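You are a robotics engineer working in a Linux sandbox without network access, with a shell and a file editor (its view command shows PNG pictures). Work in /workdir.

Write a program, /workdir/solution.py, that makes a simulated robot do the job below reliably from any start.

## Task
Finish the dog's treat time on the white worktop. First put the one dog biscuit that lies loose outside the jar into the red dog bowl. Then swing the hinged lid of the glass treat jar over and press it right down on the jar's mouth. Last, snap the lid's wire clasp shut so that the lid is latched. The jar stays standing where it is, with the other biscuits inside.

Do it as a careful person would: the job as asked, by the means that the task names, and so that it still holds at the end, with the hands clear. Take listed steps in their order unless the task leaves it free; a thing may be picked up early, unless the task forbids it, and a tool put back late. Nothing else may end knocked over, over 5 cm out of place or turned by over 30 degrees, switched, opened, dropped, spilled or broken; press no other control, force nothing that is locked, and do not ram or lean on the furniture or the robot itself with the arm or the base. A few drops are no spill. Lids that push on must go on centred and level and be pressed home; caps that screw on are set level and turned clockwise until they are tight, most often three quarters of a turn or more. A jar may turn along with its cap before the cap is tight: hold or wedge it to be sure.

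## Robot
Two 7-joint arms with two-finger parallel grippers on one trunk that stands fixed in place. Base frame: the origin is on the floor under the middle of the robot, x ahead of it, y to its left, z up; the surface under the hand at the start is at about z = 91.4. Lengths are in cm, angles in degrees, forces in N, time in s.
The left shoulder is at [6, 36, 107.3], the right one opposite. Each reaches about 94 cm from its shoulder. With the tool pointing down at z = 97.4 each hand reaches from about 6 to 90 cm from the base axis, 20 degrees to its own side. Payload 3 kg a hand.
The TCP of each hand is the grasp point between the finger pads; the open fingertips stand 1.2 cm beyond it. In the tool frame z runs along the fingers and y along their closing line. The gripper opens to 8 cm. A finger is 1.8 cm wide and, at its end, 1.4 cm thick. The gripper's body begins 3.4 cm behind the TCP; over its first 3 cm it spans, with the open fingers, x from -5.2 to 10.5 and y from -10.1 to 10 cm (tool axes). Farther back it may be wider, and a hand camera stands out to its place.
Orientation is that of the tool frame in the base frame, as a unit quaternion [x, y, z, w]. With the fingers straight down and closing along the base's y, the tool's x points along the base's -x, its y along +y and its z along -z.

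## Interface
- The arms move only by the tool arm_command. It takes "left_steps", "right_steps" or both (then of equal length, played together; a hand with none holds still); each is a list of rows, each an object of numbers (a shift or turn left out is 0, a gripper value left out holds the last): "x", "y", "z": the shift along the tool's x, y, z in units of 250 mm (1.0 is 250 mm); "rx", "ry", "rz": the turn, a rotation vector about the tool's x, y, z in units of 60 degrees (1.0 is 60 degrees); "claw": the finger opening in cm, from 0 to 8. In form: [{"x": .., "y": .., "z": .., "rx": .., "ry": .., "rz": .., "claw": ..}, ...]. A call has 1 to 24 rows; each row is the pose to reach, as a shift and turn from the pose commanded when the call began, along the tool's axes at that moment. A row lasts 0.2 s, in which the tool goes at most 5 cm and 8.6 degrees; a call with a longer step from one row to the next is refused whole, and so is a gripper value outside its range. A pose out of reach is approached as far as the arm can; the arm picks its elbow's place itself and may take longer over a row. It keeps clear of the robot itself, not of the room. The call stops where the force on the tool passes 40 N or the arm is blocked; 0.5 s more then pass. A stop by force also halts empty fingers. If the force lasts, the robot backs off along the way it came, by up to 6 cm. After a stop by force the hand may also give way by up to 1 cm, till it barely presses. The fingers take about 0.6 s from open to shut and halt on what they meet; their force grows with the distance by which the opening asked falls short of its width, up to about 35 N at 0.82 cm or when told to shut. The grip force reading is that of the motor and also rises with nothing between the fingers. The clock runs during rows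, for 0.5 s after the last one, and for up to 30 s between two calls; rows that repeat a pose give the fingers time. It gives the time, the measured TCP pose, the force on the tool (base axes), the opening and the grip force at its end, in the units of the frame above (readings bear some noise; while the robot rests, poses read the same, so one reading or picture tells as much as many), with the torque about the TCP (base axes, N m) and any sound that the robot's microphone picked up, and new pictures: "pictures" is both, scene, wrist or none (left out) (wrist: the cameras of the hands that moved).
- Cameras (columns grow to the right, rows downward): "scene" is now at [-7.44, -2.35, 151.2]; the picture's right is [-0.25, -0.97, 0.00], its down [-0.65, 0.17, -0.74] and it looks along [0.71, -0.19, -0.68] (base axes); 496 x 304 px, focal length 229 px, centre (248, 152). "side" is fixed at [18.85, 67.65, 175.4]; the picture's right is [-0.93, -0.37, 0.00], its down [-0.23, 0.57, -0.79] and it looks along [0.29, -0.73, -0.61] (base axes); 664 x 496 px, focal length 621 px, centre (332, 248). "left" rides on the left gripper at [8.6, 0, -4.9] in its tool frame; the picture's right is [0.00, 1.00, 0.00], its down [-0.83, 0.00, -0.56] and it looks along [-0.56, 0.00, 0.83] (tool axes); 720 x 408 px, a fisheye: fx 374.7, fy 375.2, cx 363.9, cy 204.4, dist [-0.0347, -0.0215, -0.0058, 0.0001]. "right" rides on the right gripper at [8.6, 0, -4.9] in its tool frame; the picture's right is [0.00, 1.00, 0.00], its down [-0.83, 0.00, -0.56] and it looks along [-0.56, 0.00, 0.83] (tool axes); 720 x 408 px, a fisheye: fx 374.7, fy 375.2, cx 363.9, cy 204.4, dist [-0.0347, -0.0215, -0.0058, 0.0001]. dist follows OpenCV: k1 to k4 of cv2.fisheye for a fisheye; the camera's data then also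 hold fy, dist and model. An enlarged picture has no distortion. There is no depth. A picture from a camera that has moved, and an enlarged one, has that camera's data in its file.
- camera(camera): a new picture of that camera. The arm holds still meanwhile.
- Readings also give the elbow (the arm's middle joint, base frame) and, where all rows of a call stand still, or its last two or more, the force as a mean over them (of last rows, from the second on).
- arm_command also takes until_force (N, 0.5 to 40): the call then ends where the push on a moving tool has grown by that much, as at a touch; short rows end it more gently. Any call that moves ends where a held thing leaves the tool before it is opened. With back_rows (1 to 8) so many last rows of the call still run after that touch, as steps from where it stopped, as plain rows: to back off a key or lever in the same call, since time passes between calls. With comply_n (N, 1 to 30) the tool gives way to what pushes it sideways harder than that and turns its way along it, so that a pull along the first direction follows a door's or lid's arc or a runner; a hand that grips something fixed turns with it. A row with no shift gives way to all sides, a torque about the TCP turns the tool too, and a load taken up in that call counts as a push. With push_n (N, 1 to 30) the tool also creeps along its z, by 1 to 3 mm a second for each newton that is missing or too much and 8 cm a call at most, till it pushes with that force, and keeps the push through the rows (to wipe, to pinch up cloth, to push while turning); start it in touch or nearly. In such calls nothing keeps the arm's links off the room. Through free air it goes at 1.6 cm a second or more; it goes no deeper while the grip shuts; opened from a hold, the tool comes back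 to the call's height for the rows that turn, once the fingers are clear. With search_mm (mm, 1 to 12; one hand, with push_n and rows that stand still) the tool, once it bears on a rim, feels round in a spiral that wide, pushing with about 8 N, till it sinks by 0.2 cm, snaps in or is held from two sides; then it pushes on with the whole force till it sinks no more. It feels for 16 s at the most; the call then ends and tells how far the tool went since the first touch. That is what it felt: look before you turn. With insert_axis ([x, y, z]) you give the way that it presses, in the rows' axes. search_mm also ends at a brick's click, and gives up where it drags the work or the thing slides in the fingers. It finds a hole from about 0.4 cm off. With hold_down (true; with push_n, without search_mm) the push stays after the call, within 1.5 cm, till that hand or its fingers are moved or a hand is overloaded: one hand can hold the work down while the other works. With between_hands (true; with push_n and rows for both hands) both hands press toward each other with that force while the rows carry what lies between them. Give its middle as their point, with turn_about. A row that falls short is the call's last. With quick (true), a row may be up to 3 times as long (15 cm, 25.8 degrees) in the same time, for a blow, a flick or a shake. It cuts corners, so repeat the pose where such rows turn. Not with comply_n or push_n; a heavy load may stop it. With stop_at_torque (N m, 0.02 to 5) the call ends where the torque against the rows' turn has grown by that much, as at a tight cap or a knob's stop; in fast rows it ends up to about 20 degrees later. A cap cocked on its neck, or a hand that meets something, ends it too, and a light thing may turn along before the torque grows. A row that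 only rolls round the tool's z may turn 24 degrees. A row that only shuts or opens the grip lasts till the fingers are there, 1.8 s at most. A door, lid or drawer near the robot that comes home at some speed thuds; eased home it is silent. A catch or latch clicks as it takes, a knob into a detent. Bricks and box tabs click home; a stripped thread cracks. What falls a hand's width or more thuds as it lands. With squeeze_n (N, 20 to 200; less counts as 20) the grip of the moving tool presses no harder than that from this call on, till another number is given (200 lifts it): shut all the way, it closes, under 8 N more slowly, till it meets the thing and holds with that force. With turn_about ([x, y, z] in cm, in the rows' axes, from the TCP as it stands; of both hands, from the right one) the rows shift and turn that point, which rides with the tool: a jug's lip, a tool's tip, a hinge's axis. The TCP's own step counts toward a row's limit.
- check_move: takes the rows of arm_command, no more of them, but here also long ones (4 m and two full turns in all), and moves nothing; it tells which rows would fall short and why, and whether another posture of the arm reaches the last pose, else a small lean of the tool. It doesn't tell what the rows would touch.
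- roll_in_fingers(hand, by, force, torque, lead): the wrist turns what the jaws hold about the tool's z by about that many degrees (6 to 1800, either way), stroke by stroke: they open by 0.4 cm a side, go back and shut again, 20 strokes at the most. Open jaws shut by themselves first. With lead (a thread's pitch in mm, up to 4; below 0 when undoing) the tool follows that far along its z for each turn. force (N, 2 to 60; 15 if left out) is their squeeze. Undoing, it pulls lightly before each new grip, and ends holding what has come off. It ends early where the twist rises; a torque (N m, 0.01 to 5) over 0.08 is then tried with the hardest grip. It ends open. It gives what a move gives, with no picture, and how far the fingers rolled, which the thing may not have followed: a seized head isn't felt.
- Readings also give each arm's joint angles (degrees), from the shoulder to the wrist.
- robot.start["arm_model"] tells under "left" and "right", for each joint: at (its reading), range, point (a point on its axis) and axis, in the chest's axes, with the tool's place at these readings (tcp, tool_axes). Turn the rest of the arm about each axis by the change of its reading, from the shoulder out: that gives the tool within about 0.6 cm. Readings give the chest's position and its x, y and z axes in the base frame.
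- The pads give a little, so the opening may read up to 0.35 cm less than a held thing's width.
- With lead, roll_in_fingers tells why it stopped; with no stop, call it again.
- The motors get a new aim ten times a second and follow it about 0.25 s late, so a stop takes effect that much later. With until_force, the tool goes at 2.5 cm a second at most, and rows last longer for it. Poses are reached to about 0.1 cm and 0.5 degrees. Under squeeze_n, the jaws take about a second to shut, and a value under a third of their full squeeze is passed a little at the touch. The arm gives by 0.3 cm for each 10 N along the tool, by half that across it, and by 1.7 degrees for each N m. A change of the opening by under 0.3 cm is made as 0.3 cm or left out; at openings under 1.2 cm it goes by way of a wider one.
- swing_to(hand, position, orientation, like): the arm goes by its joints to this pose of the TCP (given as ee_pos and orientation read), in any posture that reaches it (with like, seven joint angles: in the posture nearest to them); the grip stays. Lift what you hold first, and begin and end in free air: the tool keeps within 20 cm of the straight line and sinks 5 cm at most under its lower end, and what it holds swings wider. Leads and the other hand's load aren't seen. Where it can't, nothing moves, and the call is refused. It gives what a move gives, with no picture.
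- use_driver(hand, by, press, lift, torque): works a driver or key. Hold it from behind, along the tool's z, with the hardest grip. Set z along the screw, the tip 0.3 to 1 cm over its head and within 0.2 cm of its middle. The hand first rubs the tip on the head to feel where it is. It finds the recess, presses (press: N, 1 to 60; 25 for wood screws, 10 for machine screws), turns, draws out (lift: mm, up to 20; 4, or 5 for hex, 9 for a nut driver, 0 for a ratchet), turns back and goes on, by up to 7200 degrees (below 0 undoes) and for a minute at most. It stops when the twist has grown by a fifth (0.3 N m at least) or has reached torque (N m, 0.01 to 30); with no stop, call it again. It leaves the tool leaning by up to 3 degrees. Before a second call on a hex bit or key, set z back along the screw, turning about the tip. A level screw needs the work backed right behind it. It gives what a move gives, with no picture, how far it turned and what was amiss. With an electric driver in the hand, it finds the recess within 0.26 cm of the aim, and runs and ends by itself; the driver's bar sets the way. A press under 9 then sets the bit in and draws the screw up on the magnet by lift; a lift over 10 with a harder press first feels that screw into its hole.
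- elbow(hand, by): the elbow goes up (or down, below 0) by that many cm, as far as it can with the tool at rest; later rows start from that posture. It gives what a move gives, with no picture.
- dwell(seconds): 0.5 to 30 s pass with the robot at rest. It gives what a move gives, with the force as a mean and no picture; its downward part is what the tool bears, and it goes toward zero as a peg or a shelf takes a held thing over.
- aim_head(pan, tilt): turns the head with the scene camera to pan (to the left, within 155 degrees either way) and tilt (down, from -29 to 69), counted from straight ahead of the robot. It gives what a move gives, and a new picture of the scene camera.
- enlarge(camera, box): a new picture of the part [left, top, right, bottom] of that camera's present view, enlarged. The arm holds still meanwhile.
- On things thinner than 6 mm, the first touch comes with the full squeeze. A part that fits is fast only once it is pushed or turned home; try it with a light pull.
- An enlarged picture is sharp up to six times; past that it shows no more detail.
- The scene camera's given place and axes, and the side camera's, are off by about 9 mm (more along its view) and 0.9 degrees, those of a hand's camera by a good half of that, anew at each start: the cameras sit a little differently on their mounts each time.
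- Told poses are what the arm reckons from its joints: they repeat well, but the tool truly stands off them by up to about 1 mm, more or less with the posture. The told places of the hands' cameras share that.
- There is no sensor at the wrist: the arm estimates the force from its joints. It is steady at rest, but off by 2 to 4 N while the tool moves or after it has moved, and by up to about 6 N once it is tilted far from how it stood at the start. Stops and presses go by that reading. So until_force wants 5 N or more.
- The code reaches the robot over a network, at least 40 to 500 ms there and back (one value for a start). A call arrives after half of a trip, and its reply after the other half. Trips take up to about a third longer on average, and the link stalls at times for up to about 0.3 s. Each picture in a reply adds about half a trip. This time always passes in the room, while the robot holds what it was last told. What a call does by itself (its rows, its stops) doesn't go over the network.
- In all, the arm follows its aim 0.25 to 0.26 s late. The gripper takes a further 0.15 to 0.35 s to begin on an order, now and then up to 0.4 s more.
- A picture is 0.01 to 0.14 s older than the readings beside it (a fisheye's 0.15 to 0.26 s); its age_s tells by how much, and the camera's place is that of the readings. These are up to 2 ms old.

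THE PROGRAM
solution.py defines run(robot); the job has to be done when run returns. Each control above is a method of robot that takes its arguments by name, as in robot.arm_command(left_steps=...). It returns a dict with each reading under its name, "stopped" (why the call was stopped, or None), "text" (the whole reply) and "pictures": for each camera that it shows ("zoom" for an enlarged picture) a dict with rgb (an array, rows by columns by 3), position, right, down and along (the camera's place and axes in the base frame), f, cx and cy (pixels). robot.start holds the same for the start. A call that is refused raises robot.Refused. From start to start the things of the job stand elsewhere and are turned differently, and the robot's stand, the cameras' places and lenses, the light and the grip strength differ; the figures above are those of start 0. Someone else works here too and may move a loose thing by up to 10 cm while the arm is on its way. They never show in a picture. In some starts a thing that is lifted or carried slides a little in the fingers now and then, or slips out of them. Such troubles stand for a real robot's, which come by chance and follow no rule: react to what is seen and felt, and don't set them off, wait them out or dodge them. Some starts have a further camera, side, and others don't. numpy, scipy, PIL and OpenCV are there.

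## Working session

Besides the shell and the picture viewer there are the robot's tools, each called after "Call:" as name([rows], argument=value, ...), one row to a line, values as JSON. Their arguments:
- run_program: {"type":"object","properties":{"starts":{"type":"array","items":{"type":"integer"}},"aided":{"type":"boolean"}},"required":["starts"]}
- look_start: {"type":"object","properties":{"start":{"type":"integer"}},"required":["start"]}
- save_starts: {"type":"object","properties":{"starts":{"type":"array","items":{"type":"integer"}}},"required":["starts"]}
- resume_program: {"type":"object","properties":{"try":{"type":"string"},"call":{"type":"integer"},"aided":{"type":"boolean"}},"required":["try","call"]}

Start 0 reads:
clock: 0.0
left_ee_pos: [27.96, 18.66, 149.04]
left_orientation: [0.001, 1.0, 0.0, 0.0]
left_contact_force: [0.0, 0.0, 0.0]
left_torque: [0.0, 0.0, 0.0]
left_width: 7.99
left_gripper_force: 0.1
left_joint angles: [20.2, -25.5, 9.2, 76.4, 5.1, 128.7, 31.6]
left_elbow: [-0.29, 36.91, 139.3]
right_ee_pos: [46.03, -15.41, 139.18]
right_orientation: [0.0, 1.0, 0.0, 0.0]
right_contact_force: [0.0, 0.0, 0.0]
right_torque: [0.0, 0.0, 0.0]
right_width: 7.99
right_gripper_force: 0.1
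right_joint angles: [17.2, -10.5, 8.3, 81.9, 1.6, 108.5, 25.9]
right_elbow: [7.8, -34.19, 139.89]
chest position: [-0.02, -0.0, 107.29]
chest axes: [[1.0, -0.0002, 0.0], [0.0002, 1.0, 0.0], [0.0, 0.0, 1.0]]
head pan, tilt: [-14.7, 42.5]
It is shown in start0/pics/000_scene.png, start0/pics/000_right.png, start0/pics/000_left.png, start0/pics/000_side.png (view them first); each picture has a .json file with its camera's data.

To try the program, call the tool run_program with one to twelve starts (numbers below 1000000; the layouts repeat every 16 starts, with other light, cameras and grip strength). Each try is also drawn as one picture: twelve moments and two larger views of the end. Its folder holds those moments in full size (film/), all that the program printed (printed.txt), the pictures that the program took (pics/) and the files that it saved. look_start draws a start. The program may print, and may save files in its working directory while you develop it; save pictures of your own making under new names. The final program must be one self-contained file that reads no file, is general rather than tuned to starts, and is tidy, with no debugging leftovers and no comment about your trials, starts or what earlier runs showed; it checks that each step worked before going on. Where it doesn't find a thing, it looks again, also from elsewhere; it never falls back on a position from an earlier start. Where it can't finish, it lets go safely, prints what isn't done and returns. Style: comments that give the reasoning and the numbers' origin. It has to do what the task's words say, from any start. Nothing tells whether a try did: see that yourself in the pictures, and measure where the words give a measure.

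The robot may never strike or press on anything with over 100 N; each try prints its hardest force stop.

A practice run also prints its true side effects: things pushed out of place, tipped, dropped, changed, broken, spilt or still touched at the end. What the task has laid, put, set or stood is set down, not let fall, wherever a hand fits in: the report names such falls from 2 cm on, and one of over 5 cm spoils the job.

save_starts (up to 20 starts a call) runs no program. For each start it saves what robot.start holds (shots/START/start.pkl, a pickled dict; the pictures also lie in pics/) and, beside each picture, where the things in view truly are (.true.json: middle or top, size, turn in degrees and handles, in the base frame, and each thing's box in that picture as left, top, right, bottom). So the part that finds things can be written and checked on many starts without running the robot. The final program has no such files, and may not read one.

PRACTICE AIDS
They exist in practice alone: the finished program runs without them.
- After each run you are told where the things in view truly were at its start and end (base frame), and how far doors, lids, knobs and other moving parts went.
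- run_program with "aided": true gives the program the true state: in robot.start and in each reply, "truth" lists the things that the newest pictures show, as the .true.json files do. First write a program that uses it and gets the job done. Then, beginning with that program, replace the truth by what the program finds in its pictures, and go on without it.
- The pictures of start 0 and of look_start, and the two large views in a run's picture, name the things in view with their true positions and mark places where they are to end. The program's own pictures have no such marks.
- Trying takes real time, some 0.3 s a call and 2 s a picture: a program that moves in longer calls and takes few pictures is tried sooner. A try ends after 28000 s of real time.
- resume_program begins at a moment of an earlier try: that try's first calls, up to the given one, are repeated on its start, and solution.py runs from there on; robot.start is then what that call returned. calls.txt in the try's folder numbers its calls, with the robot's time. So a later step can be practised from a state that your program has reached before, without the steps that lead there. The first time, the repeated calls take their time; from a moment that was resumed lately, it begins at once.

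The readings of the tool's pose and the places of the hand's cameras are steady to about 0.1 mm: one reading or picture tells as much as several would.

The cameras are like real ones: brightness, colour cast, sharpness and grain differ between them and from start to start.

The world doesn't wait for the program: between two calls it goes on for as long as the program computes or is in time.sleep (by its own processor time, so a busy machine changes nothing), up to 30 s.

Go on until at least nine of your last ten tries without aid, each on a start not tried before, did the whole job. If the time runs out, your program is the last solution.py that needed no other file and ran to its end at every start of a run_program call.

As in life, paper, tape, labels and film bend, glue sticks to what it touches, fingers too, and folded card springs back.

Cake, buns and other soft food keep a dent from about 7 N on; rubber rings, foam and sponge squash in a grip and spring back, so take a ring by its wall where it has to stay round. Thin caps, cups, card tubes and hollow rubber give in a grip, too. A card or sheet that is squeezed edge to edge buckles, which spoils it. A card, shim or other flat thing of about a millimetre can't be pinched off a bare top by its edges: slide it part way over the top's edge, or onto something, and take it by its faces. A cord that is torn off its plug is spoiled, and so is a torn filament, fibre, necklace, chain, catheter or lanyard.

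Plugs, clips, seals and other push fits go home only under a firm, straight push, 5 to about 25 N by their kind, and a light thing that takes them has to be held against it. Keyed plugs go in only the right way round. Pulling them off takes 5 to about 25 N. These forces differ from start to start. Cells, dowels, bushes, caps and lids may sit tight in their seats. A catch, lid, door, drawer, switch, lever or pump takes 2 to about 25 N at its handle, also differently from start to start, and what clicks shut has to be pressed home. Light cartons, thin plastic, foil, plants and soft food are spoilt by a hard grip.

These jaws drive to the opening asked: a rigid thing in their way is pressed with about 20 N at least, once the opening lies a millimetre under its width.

```bash
cd /workdir; ls -laR . | head -50; cat start0/pics/*.json; nproc; free -g
```

```text
.:
total 16
drwxr-xr-x  4 agent agent 4096 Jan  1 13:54 .
drwxr-xr-x 22 root  root  4096 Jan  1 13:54 ..
drwxr-xr-x  2 agent agent 4096 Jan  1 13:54 pics
drwxr-xr-x  3 agent agent 4096 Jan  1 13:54 start0

./pics:
total 8
drwxr-xr-x 2 agent agent 4096 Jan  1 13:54 .
drwxr-xr-x 4 agent agent 4096 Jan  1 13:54 ..

./start0:
total 12
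drwxr-xr-x 3 agent agent 4096 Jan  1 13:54 .
drwxr-xr-x 4 agent agent 4096 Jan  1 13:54 ..
drwxr-xr-x 2 agent agent 4096 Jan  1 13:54 pics

./start0/pics:
total 1380
drwxr-xr-x 2 agent agent   4096 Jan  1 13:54 .
drwxr-xr-x 3 agent agent   4096 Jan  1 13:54 ..
-rw-r--r-- 1 agent agent    268 Jan  1  1970 000_left.json
-rw-r--r-- 1 agent agent 355548 Jan  1  1970 000_left.png
-rw-r--r-- 1 agent agent    272 Jan  1  1970 000_right.json
-rw-r--r-- 1 agent agent 326264 Jan  1  1970 000_right.png
-rw-r--r-- 1 agent agent    196 Jan  1  1970 000_scene.json
-rw-r--r-- 1 agent agent 219561 Jan  1  1970 000_scene.png
-rw-r--r-- 1 agent agent    194 Jan  1  1970 000_side.json
-rw-r--r-- 1 agent agent 481615 Jan  1  1970 000_side.png
{"position": [19.39, 18.69, 153.8], "right": [0.0006, 1.0, 0.0015], "down": [0.827, -0.0013, 0.5623], "along": [0.5623, 0.0009, -0.827], "f": 374.7, "cx": 363.9, "cy": 204.4, "fy": 375.2, "dist": [-0.0347, -0.0215, -0.0058, 0.0001], "model": "fisheye", "age_s": 0.205}{"position": [37.45, -15.34, 144.16], "right": [0.0002, 1.0, 0.0019], "down": [0.8266, -0.0012, 0.5627], "along": [0.5627, 0.0014, -0.8266], "f": 374.7, "cx": 363.9, "cy": 204.4, "fy": 375.2, "dist": [-0.0347, -0.0215, -0.0058, 0.0001], "model": "fisheye", "age_s": 0.198}{"position": [-7.44, -2.35, 151.2], "right": [-0.2543, -0.9671, 0.0], "down": [-0.6531, 0.1717, -0.7375], "along": [0.7133, -0.1875, -0.6753], "f": 229.1, "cx": 248.0, "cy": 152.0, "age_s": 0.067}{"position": [18.85, 67.65, 175.4], "right": [-0.9281, -0.3723, 0.0], "down": [-0.2284, 0.5693, -0.7898], "along": [0.294, -0.733, -0.6134], "f": 620.6, "cx": 332.0, "cy": 248.0, "age_s": 0.085}2
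               total        used        free      shared  buff/cache   available
Mem:               3           0           3           0           0           3
Swap:              0           0           0
```

View /workdir/start0/pics/000_scene.png

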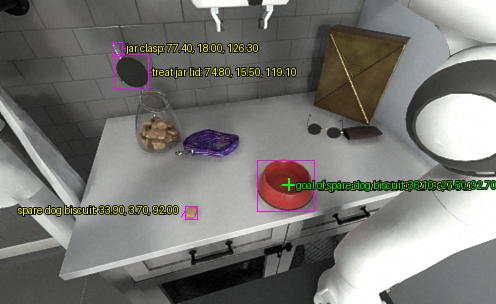

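View /workdir/start0/pics/000_right.png

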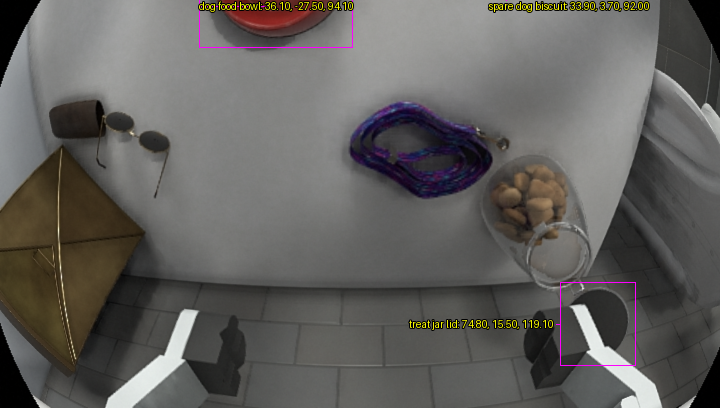

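View /workdir/start0/pics/000_left.png

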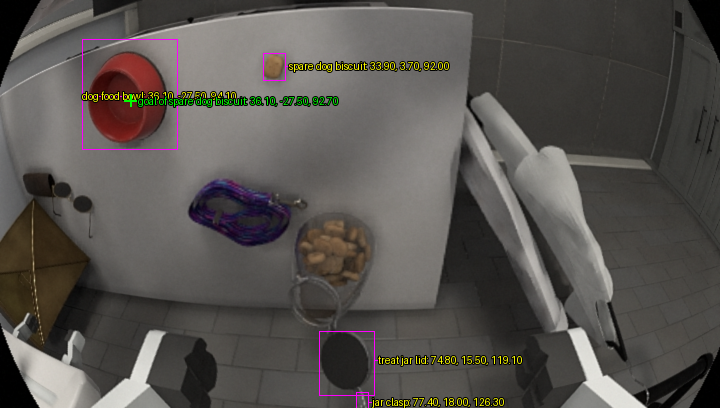

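View /workdir/start0/pics/000_side.png

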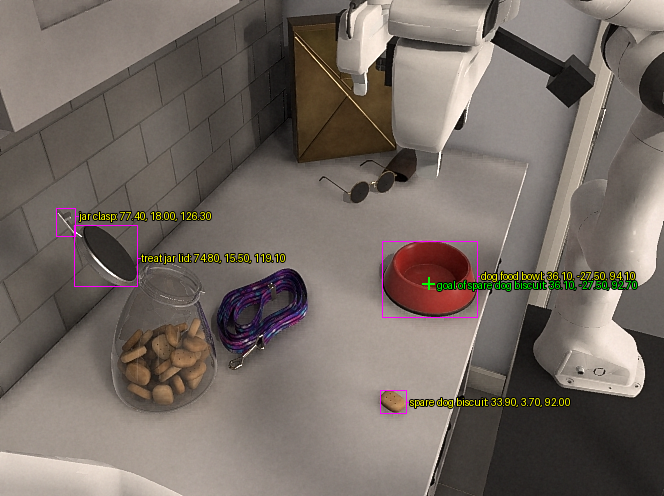

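Call:
save_starts(starts=[0,1,2,3,4,5,6,7,8,9,10,11,12,13,14,15])

```text
shots/0: start.pkl, pics/000_scene.true.json, pics/000_right.true.json, pics/000_left.true.json, pics/000_side.true.json
shots/1: start.pkl, pics/000_scene.true.json, pics/000_right.true.json, pics/000_left.true.json, pics/000_side.true.json
shots/2: start.pkl, pics/000_scene.true.json, pics/000_right.true.json, pics/000_left.true.json, pics/000_side.true.json
shots/3: start.pkl, pics/000_scene.true.json, pics/000_right.true.json, pics/000_left.true.json, pics/000_side.true.json
shots/4: start.pkl, pics/000_scene.true.json, pics/000_right.true.json, pics/000_left.true.json, pics/000_side.true.json
shots/5: start.pkl, pics/000_scene.true.json, pics/000_right.true.json, pics/000_left.true.json, pics/000_side.true.json
shots/6: start.pkl, pics/000_scene.true.json, pics/000_right.true.json, pics/000_left.true.json, pics/000_side.true.json
shots/7: start.pkl, pics/000_scene.true.json, pics/000_right.true.json, pics/000_left.true.json, pics/000_side.true.json
shots/8: start.pkl, pics/000_scene.true.json, pics/000_right.true.json, pics/000_left.true.json, pics/000_side.true.json
shots/9: start.pkl, pics/000_scene.true.json, pics/000_right.true.json, pics/000_left.true.json, pics/000_side.true.json
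shots/10: start.pkl, pics/000_scene.true.json, pics/000_right.true.json, pics/000_left.true.json, pics/000_side.true.json
shots/11: start.pkl, pics/000_scene.true.json, pics/000_right.true.json, pics/000_left.true.json, pics/000_side.true.json
shots/12: start.pkl, pics/000_scene.true.json, pics/000_right.true.json, pics/000_left.true.json, pics/000_side.true.json
shots/13: start.pkl, pics/000_scene.true.json, pics/000_right.true.json, pics/000_left.true.json, pics/000_side.true.json
shots/14: start.pkl, pics/000_scene.true.json, pics/000_right.true.json, pics/000_left.true.json, pics/000_side.true.json
shots/15: start.pkl, pics/000_scene.true.json, pics/000_right.true.json, pics/000_left.true.json, pics/000_side.true.json
```

```bash
cd /workdir; ls shots/0 shots/0/pics; cat shots/0/pics/000_side.true.json; echo; python3 -c "
import pickle
s=pickle.load(open('shots/0/start.pkl','rb'))
for k,v in s.items():
    if k=='pictures':
        for c,p in v.items(): print(c,{a:(b if a!='rgb' else b.shape) for a,b in p.items()})
    else: print(k,repr(v))
"; python3 -c "import cv2,scipy,numpy,sys;print(cv2.__version__,scipy.__version__,numpy.__version__,sys.version)"; pip list 2>/dev/null
```

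```text
shots/0:
pics
start.pkl

shots/0/pics:
000_left.json
000_left.png
000_left.true.json
000_right.json
000_right.png
000_right.true.json
000_scene.json
000_scene.png
000_scene.true.json
000_side.json
000_side.png
000_side.true.json
{"time_s": 0.0, "things": [{"name": "spare dog biscuit", "centre": [33.9, 3.7, 92.0], "size": [4.1, 3.1, 1.3], "yaw": 159.0, "tilt": 0, "foot_top_z": [91.4, 92.7], "box": [380, 390, 406, 413]}, {"name": "dog food bowl", "centre": [36.1, -27.5, 94.1], "size": [19.0, 18.5, 5.5], "yaw": 161.0, "tilt": 0, "foot_top_z": [91.4, 96.9], "box": [382, 241, 477, 317]}, {"name": "treat jar lid", "centre": [74.8, 15.5, 119.1], "handles": [[76.9, 17.5, 123.2]], "moves": "turns", "axis": [-0.69, 0.72, 0.0], "pivot": [72.2, 13.0, 114.9], "now": 150.0, "shut_open": [0.0, 150.0], "box": [74, 225, 137, 286]}, {"name": "jar clasp", "centre": [77.4, 18.0, 126.3], "handles": [[77.9, 18.5, 127.5]], "moves": "turns", "axis": [-0.69, 0.72, 0.0], "pivot": [76.8, 17.5, 124.1], "now": 75.0, "shut_open": [0.0, 75.0], "box": [56, 208, 75, 236]}]}
stopped None
text 'clock: 0.0\nleft_ee_pos: [27.96, 18.66, 149.04]\nleft_orientation: [0.001, 1.0, 0.0, 0.0]\nleft_contact_force: [0.0, 0.0, 0.0]\nleft_torque: [0.0, 0.0, 0.0]\nleft_width: 7.99\nleft_gripper_force: 0.1\nleft_joint angles: [20.2, -25.5, 9.2, 76.4, 5.1, 128.7, 31.6]\nleft_elbow: [-0.29, 36.91, 139.3]\nright_ee_pos: [46.03, -15.41, 139.18]\nright_orientation: [0.0, 1.0, 0.0, 0.0]\nright_contact_force: [0.0, 0.0, 0.0]\nright_torque: [0.0, 0.0, 0.0]\nright_width: 7.99\nright_gripper_force: 0.1\nright_joint angles: [17.2, -10.5, 8.3, 81.9, 1.6, 108.5, 25.9]\nright_elbow: [7.8, -34.19, 139.89]\nchest position: [-0.02, -0.0, 107.29]\nchest axes: [[1.0, -0.0002, 0.0], [0.0002, 1.0, 0.0], [0.0, 0.0, 1.0]]\nhead pan, tilt: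 [-14.7, 42.5]'
clock 0.0
left_ee_pos [27.96, 18.66, 149.04]
left_orientation [0.001, 1.0, 0.0, 0.0]
left_contact_force [0.0, 0.0, 0.0]
left_torque [0.0, 0.0, 0.0]
left_width 7.99
left_gripper_force 0.1
left_joint angles [20.2, -25.5, 9.2, 76.4, 5.1, 128.7, 31.6]
left_elbow [-0.29, 36.91, 139.3]
right_ee_pos [46.03, -15.41, 139.18]
right_orientation [0.0, 1.0, 0.0, 0.0]
right_contact_force [0.0, 0.0, 0.0]
right_torque [0.0, 0.0, 0.0]
right_width 7.99
right_gripper_force 0.1
right_joint angles [17.2, -10.5, 8.3, 81.9, 1.6, 108.5, 25.9]
right_elbow [7.8, -34.19, 139.89]
chest position [-0.02, -0.0, 107.29]
chest axes [[1.0, -0.0002, 0.0], [0.0002, 1.0, 0.0], [0.0, 0.0, 1.0]]
head pan, tilt [-14.7, 42.5]
scene {'position': array([ -7.44,  -2.35, 151.2 ]), 'right': array([-0.2543, -0.9671,  0.    ]), 'down': array([-0.6531,  0.1717, -0.7375]), 'along': array([ 0.7133, -0.1875, -0.6753]), 'f': 229.1, 'cx': 248.0, 'cy': 152.0, 'age_s': 0.067, 'rgb': (304, 496, 3)}
right {'position': array([ 37.45, -15.34, 144.16]), 'right': array([2.0e-04, 1.0e+00, 1.9e-03]), 'down': array([ 0.8266, -0.0012,  0.5627]), 'along': array([ 0.5627,  0.0014, -0.8266]), 'f': 374.7, 'cx': 363.9, 'cy': 204.4, 'fy': 375.2, 'dist': array([-0.0347, -0.0215, -0.0058,  0.0001]), 'model': 'fisheye', 'age_s': 0.198, 'rgb': (408, 720, 3)}
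left {'position': array([ 19.39,  18.69, 153.8 ]), 'right': array([6.0e-04, 1.0e+00, 1.5e-03]), 'down': array([ 0.827 , -0.0013,  0.5623]), 'along': array([ 0.5623,  0.0009, -0.827 ]), 'f': 374.7, 'cx': 363.9, 'cy': 204.4, 'fy': 375.2, 'dist': array([-0.0347, -0.0215, -0.0058,  0.0001]), 'model': 'fisheye', 'age_s': 0.205, 'rgb': (408, 720, 3)}
side {'position': array([ 18.85,  67.65, 175.4 ]), 'right': array([-0.9281, -0.3723,  0.    ]), 'down': array([-0.2284,  0.5693, -0.7898]), 'along': array([ 0.294 , -0.733 , -0.6134]), 'f': 620.6, 'cx': 332.0, 'cy': 248.0, 'age_s': 0.085, 'rgb': (496, 664, 3)}
arm_model {'left': {'at': [20.21, -25.48, 9.15, 76.45, 5.09, 128.66, 31.63], 'range': [[-164.0, 164.0], [-99.0, 99.0], [-164.0, 164.0], [6.0, 174.0], [-164.0, 164.0], [-33.0, 179.0], [-209.0, 119.0]], 'point': [[6.0, 36.0, 0.0], [6.0, 36.0, 0.0], [-6.76, 40.7, 28.53], [-0.31, 36.92, 32.03], [20.47, 23.27, 62.43], [20.47, 23.27, 62.43], [27.96, 18.65, 51.73]], 'axis': [[0.0, 0.0, -1.0], [0.3455, 0.9384, 0.0], [0.4037, -0.1486, -0.9027], [0.4758, 0.8769, 0.0685], [-0.665, 0.4096, -0.6245], [0.525, 0.8511, -0.0008], [0.0007, 0.0005, 1.0]], 'slides': [False, False, False, False, False, False, False], 'tcp': [27.95, 18.64, 41.73], 'tool_axes': [[-1.0, 0.0007, 0.0007], [0.0007, 1.0, -0.0005], [-0.0007, -0.0005, -1.0]]}, 'right': {'at': [17.2, -10.52, 8.3, 81.89, 1.59, 108.51, 25.89], 'range': [[-164.0, 164.0], [-99.0, 99.0], [-164.0, 164.0], [6.0, 174.0], [-164.0, 164.0], [-33.0, 179.0], [-209.0, 119.0]], 'point': [[6.0, -36.0, 0.0], [6.0, -36.0, 0.0], [0.49, -37.71, 31.07], [7.8, -34.2, 32.56], [38.11, -19.24, 52.58], [38.11, -19.24, 52.58], [46.03, -15.4, 41.88]], 'axis': [[0.0, 0.0, 1.0], [-0.2957, 0.9553, 0.0], [-0.1744, -0.054, 0.9832], [-0.4282, 0.9033, -0.0264], [0.8532, 0.4137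, 0.3176], [-0.4363, 0.8998, -0.0001], [0.0002, 0.0, -1.0]], 'slides': [False, False, False, False, False, False, False], 'tcp': [46.03, -15.41, 31.88], 'tool_axes': [[-1.0, 0.0005, -0.0002], [0.0005, 1.0, 0.0], [0.0002, 0.0, -1.0]]}}
4.12.0 1.16.1 2.3.5 3.13.15 (main, Aug  5 2026, 12:25:43) [GCC 15.3.0]
```

```bash
cd /workdir; python3 -c "
import pickle,json,glob
for i in range(16):
    s=pickle.load(open(f'shots/{i}/start.pkl','rb'))
    T={}
    for f in glob.glob(f'shots/{i}/pics/*.true.json'):
        for t in json.load(open(f))['things']: T[t['name']]=t
    print(i,list(s['pictures']),s['left_ee_pos'],s['right_ee_pos'],s['head pan, tilt'],s['chest position'], s['left_orientation'],s['right_orientation'])
    for n,t in T.items(): print('   ',{k:v for k,v in t.items() if k not in('box','moves')})
"
python3 -c "
import cv2,numpy as np
for name,cam in (('m_side','side'),('m_scene','scene'),('m_left','left'),('m_right','right')):
  for h in (0,1):
    ims=[]
    for i in range(h*8,h*8+8):
        im=cv2.imread(f'shots/{i}/pics/000_{cam}.png')
        if im is None: im=np.zeros((300,500,3),np.uint8)
        im=cv2.resize(im,(600,400)); cv2.putText(im,str(i),(5,25),0,1,(0,255,255),2); ims.append(im)
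    ims.append(ims[0]*0)
    cv2.imwrite(f'pics/{name}{h}.png',np.vstack([np.hstack(ims[r*3:r*3+3]) for r in range(3)]))
"
```

```text
0 ['scene', 'right', 'left', 'side'] [27.96, 18.66, 149.04] [46.03, -15.41, 139.18] [-14.7, 42.5] [-0.02, -0.0, 107.29] [0.001, 1.0, 0.0, 0.0] [0.0, 1.0, 0.0, 0.0]
    {'name': 'spare dog biscuit', 'centre': [33.9, 3.7, 92.0], 'size': [4.1, 3.1, 1.3], 'yaw': 159.0, 'tilt': 0, 'foot_top_z': [91.4, 92.7]}
    {'name': 'dog food bowl', 'centre': [36.1, -27.5, 94.1], 'size': [19.0, 18.5, 5.5], 'yaw': 161.0, 'tilt': 0, 'foot_top_z': [91.4, 96.9]}
    {'name': 'treat jar lid', 'centre': [74.8, 15.5, 119.1], 'handles': [[76.9, 17.5, 123.2]], 'axis': [-0.69, 0.72, 0.0], 'pivot': [72.2, 13.0, 114.9], 'now': 150.0, 'shut_open': [0.0, 150.0]}
    {'name': 'jar clasp', 'centre': [77.4, 18.0, 126.3], 'handles': [[77.9, 18.5, 127.5]], 'axis': [-0.69, 0.72, 0.0], 'pivot': [76.8, 17.5, 124.1], 'now': 75.0, 'shut_open': [0.0, 75.0]}
1 ['scene', 'right', 'left', 'side'] [38.31, 14.7, 142.04] [46.35, -14.29, 139.19] [-20.8, 36.3] [-0.02, 0.02, 107.3] [0.0, 1.0, -0.001, 0.0] [0.001, 1.0, 0.0, 0.0]
    {'name': 'spare dog biscuit', 'centre': [42.7, -4.2, 92.0], 'size': [4.1, 3.1, 1.3], 'yaw': 167.0, 'tilt': 0, 'foot_top_z': [91.4, 92.7]}
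    {'name': 'dog food bowl', 'centre': [34.1, -39.8, 94.1], 'size': [19.0, 18.5, 5.5], 'yaw': 47.0, 'tilt': 0, 'foot_top_z': [91.4, 96.9]}
    {'name': 'treat jar lid', 'centre': [74.8, 10.5, 119.1], 'handles': [[76.9, 12.5, 123.2]], 'axis': [-0.69, 0.72, 0.0], 'pivot': [72.2, 8.0, 114.9], 'now': 150.0, 'shut_open': [0.0, 150.0]}
    {'name': 'jar clasp', 'centre': [77.4, 13.0, 126.3], 'handles': [[77.9, 13.5, 127.5]], 'axis': [-0.69, 0.72, 0.0], 'pivot': [76.8, 12.5, 124.1], 'now': 75.0, 'shut_open': [0.0, 75.0]}
2 ['scene', 'right', 'left', 'side'] [30.69, 13.71, 148.29] [32.05, -9.93, 144.44] [-20.3, 38.1] [0.01, -0.02, 107.29] [0.0, 1.0, 0.0, 0.0] [0.0, 1.0, 0.0, 0.001]
    {'name': 'spare dog biscuit', 'centre': [41.4, -4.3, 92.0], 'size': [4.1, 3.1, 1.3], 'yaw': -129.0, 'tilt': 0, 'foot_top_z': [91.4, 92.7]}
    {'name': 'dog food bowl', 'centre': [38.7, -32.6, 94.1], 'size': [19.0, 18.5, 5.5], 'yaw': -114.0, 'tilt': 0, 'foot_top_z': [91.4, 96.9]}
    {'name': 'treat jar lid', 'centre': [74.8, 10.5, 119.1], 'handles': [[76.9, 12.5, 123.2]], 'axis': [-0.69, 0.72, 0.0], 'pivot': [72.2, 8.0, 114.9], 'now': 150.0, 'shut_open': [0.0, 150.0]}
    {'name': 'jar clasp', 'centre': [77.4, 13.0, 126.3], 'handles': [[77.9, 13.5, 127.5]], 'axis': [-0.69, 0.72, 0.0], 'pivot': [76.8, 12.5, 124.1], 'now': 75.0, 'shut_open': [0.0, 75.0]}
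3 ['scene', 'right', 'left', 'side'] [27.29, 19.47, 149.67] [32.52, -8.27, 146.27] [-1.8, 38.3] [0.01, -0.0, 107.31] [0.001, 1.0, 0.0, 0.0] [0.0, 1.0, 0.0, 0.0]
    {'name': 'spare dog biscuit', 'centre': [31.5, 7.9, 92.0], 'size': [4.1, 3.1, 1.3], 'yaw': 12.0, 'tilt': 0, 'foot_top_z': [91.4, 92.7]}
    {'name': 'dog food bowl', 'centre': [40.5, -17.4, 94.1], 'size': [19.0, 18.5, 5.5], 'yaw': 161.0, 'tilt': 0, 'foot_top_z': [91.4, 96.9]}
    {'name': 'treat jar lid', 'centre': [79.8, 20.5, 119.1], 'handles': [[81.9, 22.5, 123.2]], 'axis': [-0.69, 0.72, 0.0], 'pivot': [77.2, 18.0, 114.9], 'now': 150.0, 'shut_open': [0.0, 150.0]}
    {'name': 'jar clasp', 'centre': [82.4, 23.0, 126.3], 'handles': [[82.9, 23.5, 127.5]], 'axis': [-0.69, 0.72, 0.0], 'pivot': [81.9, 22.5, 124.1], 'now': 75.0, 'shut_open': [0.0, 75.0]}
4 ['scene', 'right', 'left', 'side'] [37.84, 15.8, 143.41] [37.07, -17.62, 143.45] [-14.9, 36.1] [-0.01, -0.0, 107.28] [0.001, 1.0, 0.0, 0.0] [0.0, 1.0, 0.0, -0.001]
    {'name': 'spare dog biscuit', 'centre': [40.0, -3.1, 92.0], 'size': [4.1, 3.1, 1.3], 'yaw': 23.0, 'tilt': 0, 'foot_top_z': [91.4, 92.7]}
    {'name': 'dog food bowl', 'centre': [39.2, -45.7, 94.1], 'size': [19.0, 18.5, 5.5], 'yaw': 17.0, 'tilt': 0, 'foot_top_z': [91.4, 96.9]}
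    {'name': 'treat jar lid', 'centre': [74.8, 10.5, 119.1], 'handles': [[76.9, 12.5, 123.2]], 'axis': [-0.69, 0.72, 0.0], 'pivot': [72.2, 8.0, 114.9], 'now': 150.0, 'shut_open': [0.0, 150.0]}
    {'name': 'jar clasp', 'centre': [77.4, 13.0, 126.3], 'handles': [[77.9, 13.5, 127.5]], 'axis': [-0.69, 0.72, 0.0], 'pivot': [76.8, 12.5, 124.1], 'now': 75.0, 'shut_open': [0.0, 75.0]}
5 ['scene', 'right', 'left', 'side'] [44.32, 19.77, 139.26] [47.95, -19.31, 139.15] [-10.5, 36.8] [0.01, 0.0, 107.29] [0.002, 1.0, 0.0, 0.002] [-0.002, 1.0, 0.0, 0.0]
    {'name': 'spare dog biscuit', 'centre': [35.3, 3.4, 92.0], 'size': [4.1, 3.1, 1.3], 'yaw': -107.0, 'tilt': 0, 'foot_top_z': [91.4, 92.7]}
    {'name': 'dog food bowl', 'centre': [39.1, -23.7, 94.1], 'size': [19.0, 18.5, 5.5], 'yaw': -116.0, 'tilt': 0, 'foot_top_z': [91.4, 96.9]}
    {'name': 'treat jar lid', 'centre': [74.8, 15.5, 119.1], 'handles': [[76.9, 17.5, 123.2]], 'axis': [-0.69, 0.72, 0.0], 'pivot': [72.2, 13.0, 114.9], 'now': 150.0, 'shut_open': [0.0, 150.0]}
    {'name': 'jar clasp', 'centre': [77.4, 18.0, 126.3], 'handles': [[77.9, 18.5, 127.5]], 'axis': [-0.69, 0.72, 0.0], 'pivot': [76.8, 17.5, 124.1], 'now': 75.0, 'shut_open': [0.0, 75.0]}
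    {'name': 'dog biscuit', 'centre': [66.6, 9.7, 102.1], 'size': [4.1, 3.1, 1.3], 'yaw': -39.0, 'tilt': 114, 'foot_top_z': [99.5, 104.7]}
6 ['scene', 'right', 'left', 'side'] [37.36, 16.99, 144.79] [31.13, -12.43, 147.94] [-16.5, 43.3] [-0.01, 0.01, 107.31] [0.0, 1.0, 0.0, 0.0] [0.0, 1.0, 0.001, 0.0]
    {'name': 'spare dog biscuit', 'centre': [42.5, -2.3, 92.0], 'size': [4.1, 3.1, 1.3], 'yaw': -175.0, 'tilt': 0, 'foot_top_z': [91.4, 92.7]}
    {'name': 'dog food bowl', 'centre': [40.0, -38.0, 94.1], 'size': [19.0, 18.5, 5.5], 'yaw': 58.0, 'tilt': 0, 'foot_top_z': [91.4, 96.9]}
    {'name': 'treat jar lid', 'centre': [79.8, 10.5, 119.1], 'handles': [[81.9, 12.5, 123.2]], 'axis': [-0.69, 0.72, 0.0], 'pivot': [77.2, 8.0, 114.9], 'now': 150.0, 'shut_open': [0.0, 150.0]}
    {'name': 'jar clasp', 'centre': [82.4, 13.0, 126.3], 'handles': [[82.9, 13.5, 127.5]], 'axis': [-0.69, 0.72, 0.0], 'pivot': [81.8, 12.5, 124.1], 'now': 75.0, 'shut_open': [0.0, 75.0]}
7 ['scene', 'right', 'left', 'side'] [37.58, 16.65, 144.37] [31.85, -10.75, 143.93] [-4.6, 32.6] [0.01, 0.01, 107.3] [-0.002, 1.0, 0.0, 0.001] [0.004, 1.0, -0.001, 0.0]
    {'name': 'spare dog biscuit', 'centre': [51.6, -0.5, 92.0], 'size': [4.1, 3.1, 1.3], 'yaw': 13.0, 'tilt': 0, 'foot_top_z': [91.4, 92.7]}
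    {'name': 'dog food bowl', 'centre': [44.4, -29.0, 94.1], 'size': [19.0, 18.5, 5.5], 'yaw': -53.0, 'tilt': 0, 'foot_top_z': [91.4, 96.9]}
    {'name': 'treat jar lid', 'centre': [79.8, 15.5, 119.1], 'handles': [[81.9, 17.5, 123.2]], 'axis': [-0.69, 0.72, 0.0], 'pivot': [77.2, 13.0, 114.9], 'now': 150.0, 'shut_open': [0.0, 150.0]}
    {'name': 'jar clasp', 'centre': [82.4, 18.0, 126.3], 'handles': [[82.9, 18.5, 127.5]], 'axis': [-0.69, 0.72, 0.0], 'pivot': [81.8, 17.5, 124.1], 'now': 75.0, 'shut_open': [0.0, 75.0]}
8 ['scene', 'right', 'left', 'side'] [35.97, 19.8, 145.82] [46.51, -13.83, 139.21] [-12.6, 35.4] [0.02, 0.0, 107.31] [0.0, 1.0, 0.0, 0.0] [0.0, 1.0, 0.0, 0.001]
    {'name': 'spare dog biscuit', 'centre': [37.5, 1.0, 92.0], 'size': [4.1, 3.1, 1.3], 'yaw': -64.0, 'tilt': 0, 'foot_top_z': [91.4, 92.7]}
    {'name': 'dog food bowl', 'centre': [38.4, -18.7, 94.1], 'size': [19.0, 18.5, 5.5], 'yaw': 80.0, 'tilt': 0, 'foot_top_z': [91.4, 96.9]}
    {'name': 'treat jar lid', 'centre': [79.8, 15.5, 119.1], 'handles': [[81.9, 17.5, 123.2]], 'axis': [-0.69, 0.72, 0.0], 'pivot': [77.2, 13.0, 114.9], 'now': 150.0, 'shut_open': [0.0, 150.0]}
    {'name': 'jar clasp', 'centre': [82.4, 18.0, 126.3], 'handles': [[82.9, 18.5, 127.5]], 'axis': [-0.69, 0.72, 0.0], 'pivot': [81.8, 17.5, 124.1], 'now': 75.0, 'shut_open': [0.0, 75.0]}
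9 ['scene', 'right', 'left', 'side'] [40.41, 26.85, 139.25] [46.53, -13.71, 139.15] [14.9, 36.1] [0.01, 0.01, 107.3] [-0.001, 1.0, -0.001, 0.001] [0.0, 1.0, 0.0, 0.0]
    {'name': 'spare dog biscuit', 'centre': [51.0, 6.7, 92.0], 'size': [4.1, 3.1, 1.3], 'yaw': -44.0, 'tilt': 0, 'foot_top_z': [91.4, 92.7]}
    {'name': 'dog food bowl', 'centre': [43.0, -11.1, 94.1], 'size': [19.0, 18.5, 5.5], 'yaw': 107.0, 'tilt': 0, 'foot_top_z': [91.4, 96.9]}
    {'name': 'treat jar lid', 'centre': [74.8, 20.5, 119.1], 'handles': [[76.9, 22.5, 123.2]], 'axis': [-0.69, 0.72, 0.0], 'pivot': [72.2, 18.0, 114.9], 'now': 150.0, 'shut_open': [0.0, 150.0]}
    {'name': 'jar clasp', 'centre': [77.4, 23.0, 126.3], 'handles': [[77.9, 23.5, 127.5]], 'axis': [-0.69, 0.72, 0.0], 'pivot': [76.8, 22.5, 124.1], 'now': 75.0, 'shut_open': [0.0, 75.0]}
10 ['scene', 'right', 'left', 'side'] [38.43, 14.27, 143.6] [45.1, -17.94, 139.15] [-16.7, 37.9] [0.02, -0.01, 107.29] [0.001, 1.0, 0.0, 0.001] [0.0, 1.0, 0.0, 0.0]
    {'name': 'spare dog biscuit', 'centre': [36.5, 0.8, 92.0], 'size': [4.1, 3.1, 1.3], 'yaw': -73.0, 'tilt': 0, 'foot_top_z': [91.4, 92.7]}
    {'name': 'dog food bowl', 'centre': [33.1, -41.3, 94.1], 'size': [19.0, 18.5, 5.5], 'yaw': -70.0, 'tilt': 0, 'foot_top_z': [91.4, 96.9]}
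    {'name': 'treat jar lid', 'centre': [74.8, 10.5, 119.1], 'handles': [[76.9, 12.5, 123.2]], 'axis': [-0.69, 0.72, 0.0], 'pivot': [72.2, 8.0, 114.9], 'now': 150.0, 'shut_open': [0.0, 150.0]}
    {'name': 'jar clasp', 'centre': [77.4, 13.0, 126.3], 'handles': [[77.9, 13.5, 127.5]], 'axis': [-0.69, 0.72, 0.0], 'pivot': [76.8, 12.5, 124.1], 'now': 75.0, 'shut_open': [0.0, 75.0]}
11 ['scene', 'right', 'left', 'side'] [36.46, 18.9, 143.7] [32.31, -9.26, 146.63] [-7.9, 41.1] [-0.02, -0.0, 107.31] [0.002, 1.0, -0.002, -0.001] [0.0, 1.0, 0.0, 0.0]
    {'name': 'spare dog biscuit', 'centre': [51.6, 0.2, 92.0], 'size': [4.1, 3.1, 1.3], 'yaw': -16.0, 'tilt': 0, 'foot_top_z': [91.4, 92.7]}
    {'name': 'dog food bowl', 'centre': [39.5, -40.0, 94.1], 'size': [19.0, 18.5, 5.5], 'yaw': 108.0, 'tilt': 0, 'foot_top_z': [91.4, 96.9]}
    {'name': 'treat jar lid', 'centre': [74.8, 15.5, 119.1], 'handles': [[76.9, 17.5, 123.2]], 'axis': [-0.69, 0.72, 0.0], 'pivot': [72.2, 13.0, 114.9], 'now': 150.0, 'shut_open': [0.0, 150.0]}
    {'name': 'jar clasp', 'centre': [77.4, 18.0, 126.3], 'handles': [[77.9, 18.5, 127.5]], 'axis': [-0.69, 0.72, 0.0], 'pivot': [76.8, 17.5, 124.1], 'now': 75.0, 'shut_open': [0.0, 75.0]}
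12 ['scene', 'right', 'left', 'side'] [42.51, 23.38, 142.78] [39.68, -10.58, 139.14] [-0.4, 37.2] [0.01, 0.01, 107.31] [0.0, 1.0, 0.001, 0.0] [0.0, 1.0, 0.0, 0.0]
    {'name': 'spare dog biscuit', 'centre': [48.6, 1.4, 92.0], 'size': [4.1, 3.1, 1.3], 'yaw': -28.0, 'tilt': 0, 'foot_top_z': [91.4, 92.7]}
    {'name': 'dog food bowl', 'centre': [43.5, -26.5, 94.1], 'size': [19.0, 18.5, 5.5], 'yaw': -145.0, 'tilt': 0, 'foot_top_z': [91.4, 96.9]}
    {'name': 'treat jar lid', 'centre': [79.8, 15.5, 119.1], 'handles': [[81.9, 17.5, 123.2]], 'axis': [-0.69, 0.72, 0.0], 'pivot': [77.2, 13.0, 114.9], 'now': 150.0, 'shut_open': [0.0, 150.0]}
    {'name': 'jar clasp', 'centre': [82.4, 18.0, 126.3], 'handles': [[82.9, 18.5, 127.5]], 'axis': [-0.69, 0.72, 0.0], 'pivot': [81.8, 17.5, 124.1], 'now': 75.0, 'shut_open': [0.0, 75.0]}
13 ['scene', 'right', 'left', 'side'] [43.03, 22.46, 143.43] [38.45, -14.26, 141.82] [-1.2, 36.6] [-0.0, 0.01, 107.31] [0.0, 1.0, 0.0, 0.0] [0.0, 1.0, 0.0, 0.0]
    {'name': 'spare dog biscuit', 'centre': [33.5, -0.7, 92.0], 'size': [4.1, 3.1, 1.3], 'yaw': -36.0, 'tilt': 0, 'foot_top_z': [91.4, 92.7]}
    {'name': 'dog food bowl', 'centre': [40.0, -18.3, 94.1], 'size': [19.0, 18.5, 5.5], 'yaw': -74.0, 'tilt': 0, 'foot_top_z': [91.4, 96.9]}
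    {'name': 'treat jar lid', 'centre': [74.8, 15.5, 119.1], 'handles': [[76.9, 17.5, 123.2]], 'axis': [-0.69, 0.72, 0.0], 'pivot': [72.2, 13.0, 114.9], 'now': 150.0, 'shut_open': [0.0, 150.0]}
    {'name': 'jar clasp', 'centre': [77.4, 18.0, 126.3], 'handles': [[77.9, 18.5, 127.5]], 'axis': [-0.69, 0.72, 0.0], 'pivot': [76.8, 17.5, 124.1], 'now': 75.0, 'shut_open': [0.0, 75.0]}
    {'name': 'laundry pod tub', 'centre': [75.0, -2.0, 158.6], 'size': [17.1, 10.4, 11.5], 'yaw': -86.0, 'tilt': 0, 'foot_top_z': [152.8, 164.3]}
14 ['scene', 'right', 'left', 'side'] [40.97, 25.95, 143.07] [32.97, -6.32, 146.05] [9.6, 39.4] [-0.01, -0.02, 107.32] [0.0, 1.0, 0.0, 0.0] [-0.001, 1.0, -0.001, -0.002]
    {'name': 'spare dog biscuit', 'centre': [42.9, 6.5, 92.0], 'size': [4.1, 3.1, 1.3], 'yaw': 39.0, 'tilt': 0, 'foot_top_z': [91.4, 92.7]}
    {'name': 'dog food bowl', 'centre': [38.9, -16.3, 94.1], 'size': [19.0, 18.5, 5.5], 'yaw': 13.0, 'tilt': 0, 'foot_top_z': [91.4, 96.9]}
    {'name': 'treat jar lid', 'centre': [74.8, 20.5, 119.1], 'handles': [[76.9, 22.5, 123.2]], 'axis': [-0.69, 0.72, 0.0], 'pivot': [72.2, 18.0, 114.9], 'now': 150.0, 'shut_open': [0.0, 150.0]}
    {'name': 'jar clasp', 'centre': [77.4, 23.0, 126.3], 'handles': [[77.9, 23.5, 127.5]], 'axis': [-0.69, 0.72, 0.0], 'pivot': [76.8, 22.5, 124.1], 'now': 75.0, 'shut_open': [0.0, 75.0]}
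15 ['scene', 'right', 'left', 'side'] [42.02, 24.23, 143.76] [32.62, -7.85, 146.51] [-17.0, 38.0] [0.01, 0.0, 107.28] [0.0, 1.0, -0.001, 0.001] [0.0, 1.0, 0.0, 0.0]
    {'name': 'spare dog biscuit', 'centre': [34.8, 3.2, 92.0], 'size': [4.1, 3.1, 1.3], 'yaw': -15.0, 'tilt': 0, 'foot_top_z': [91.4, 92.7]}
    {'name': 'dog food bowl', 'centre': [35.8, -31.6, 94.1], 'size': [19.0, 18.5, 5.5], 'yaw': -17.0, 'tilt': 0, 'foot_top_z': [91.4, 96.9]}
    {'name': 'treat jar lid', 'centre': [74.8, 15.5, 119.1], 'handles': [[76.9, 17.5, 123.2]], 'axis': [-0.69, 0.72, 0.0], 'pivot': [72.2, 13.0, 114.9], 'now': 150.0, 'shut_open': [0.0, 150.0]}
    {'name': 'jar clasp', 'centre': [77.4, 18.0, 126.3], 'handles': [[77.9, 18.5, 127.5]], 'axis': [-0.69, 0.72, 0.0], 'pivot': [76.8, 17.5, 124.1], 'now': 75.0, 'shut_open': [0.0, 75.0]}
```

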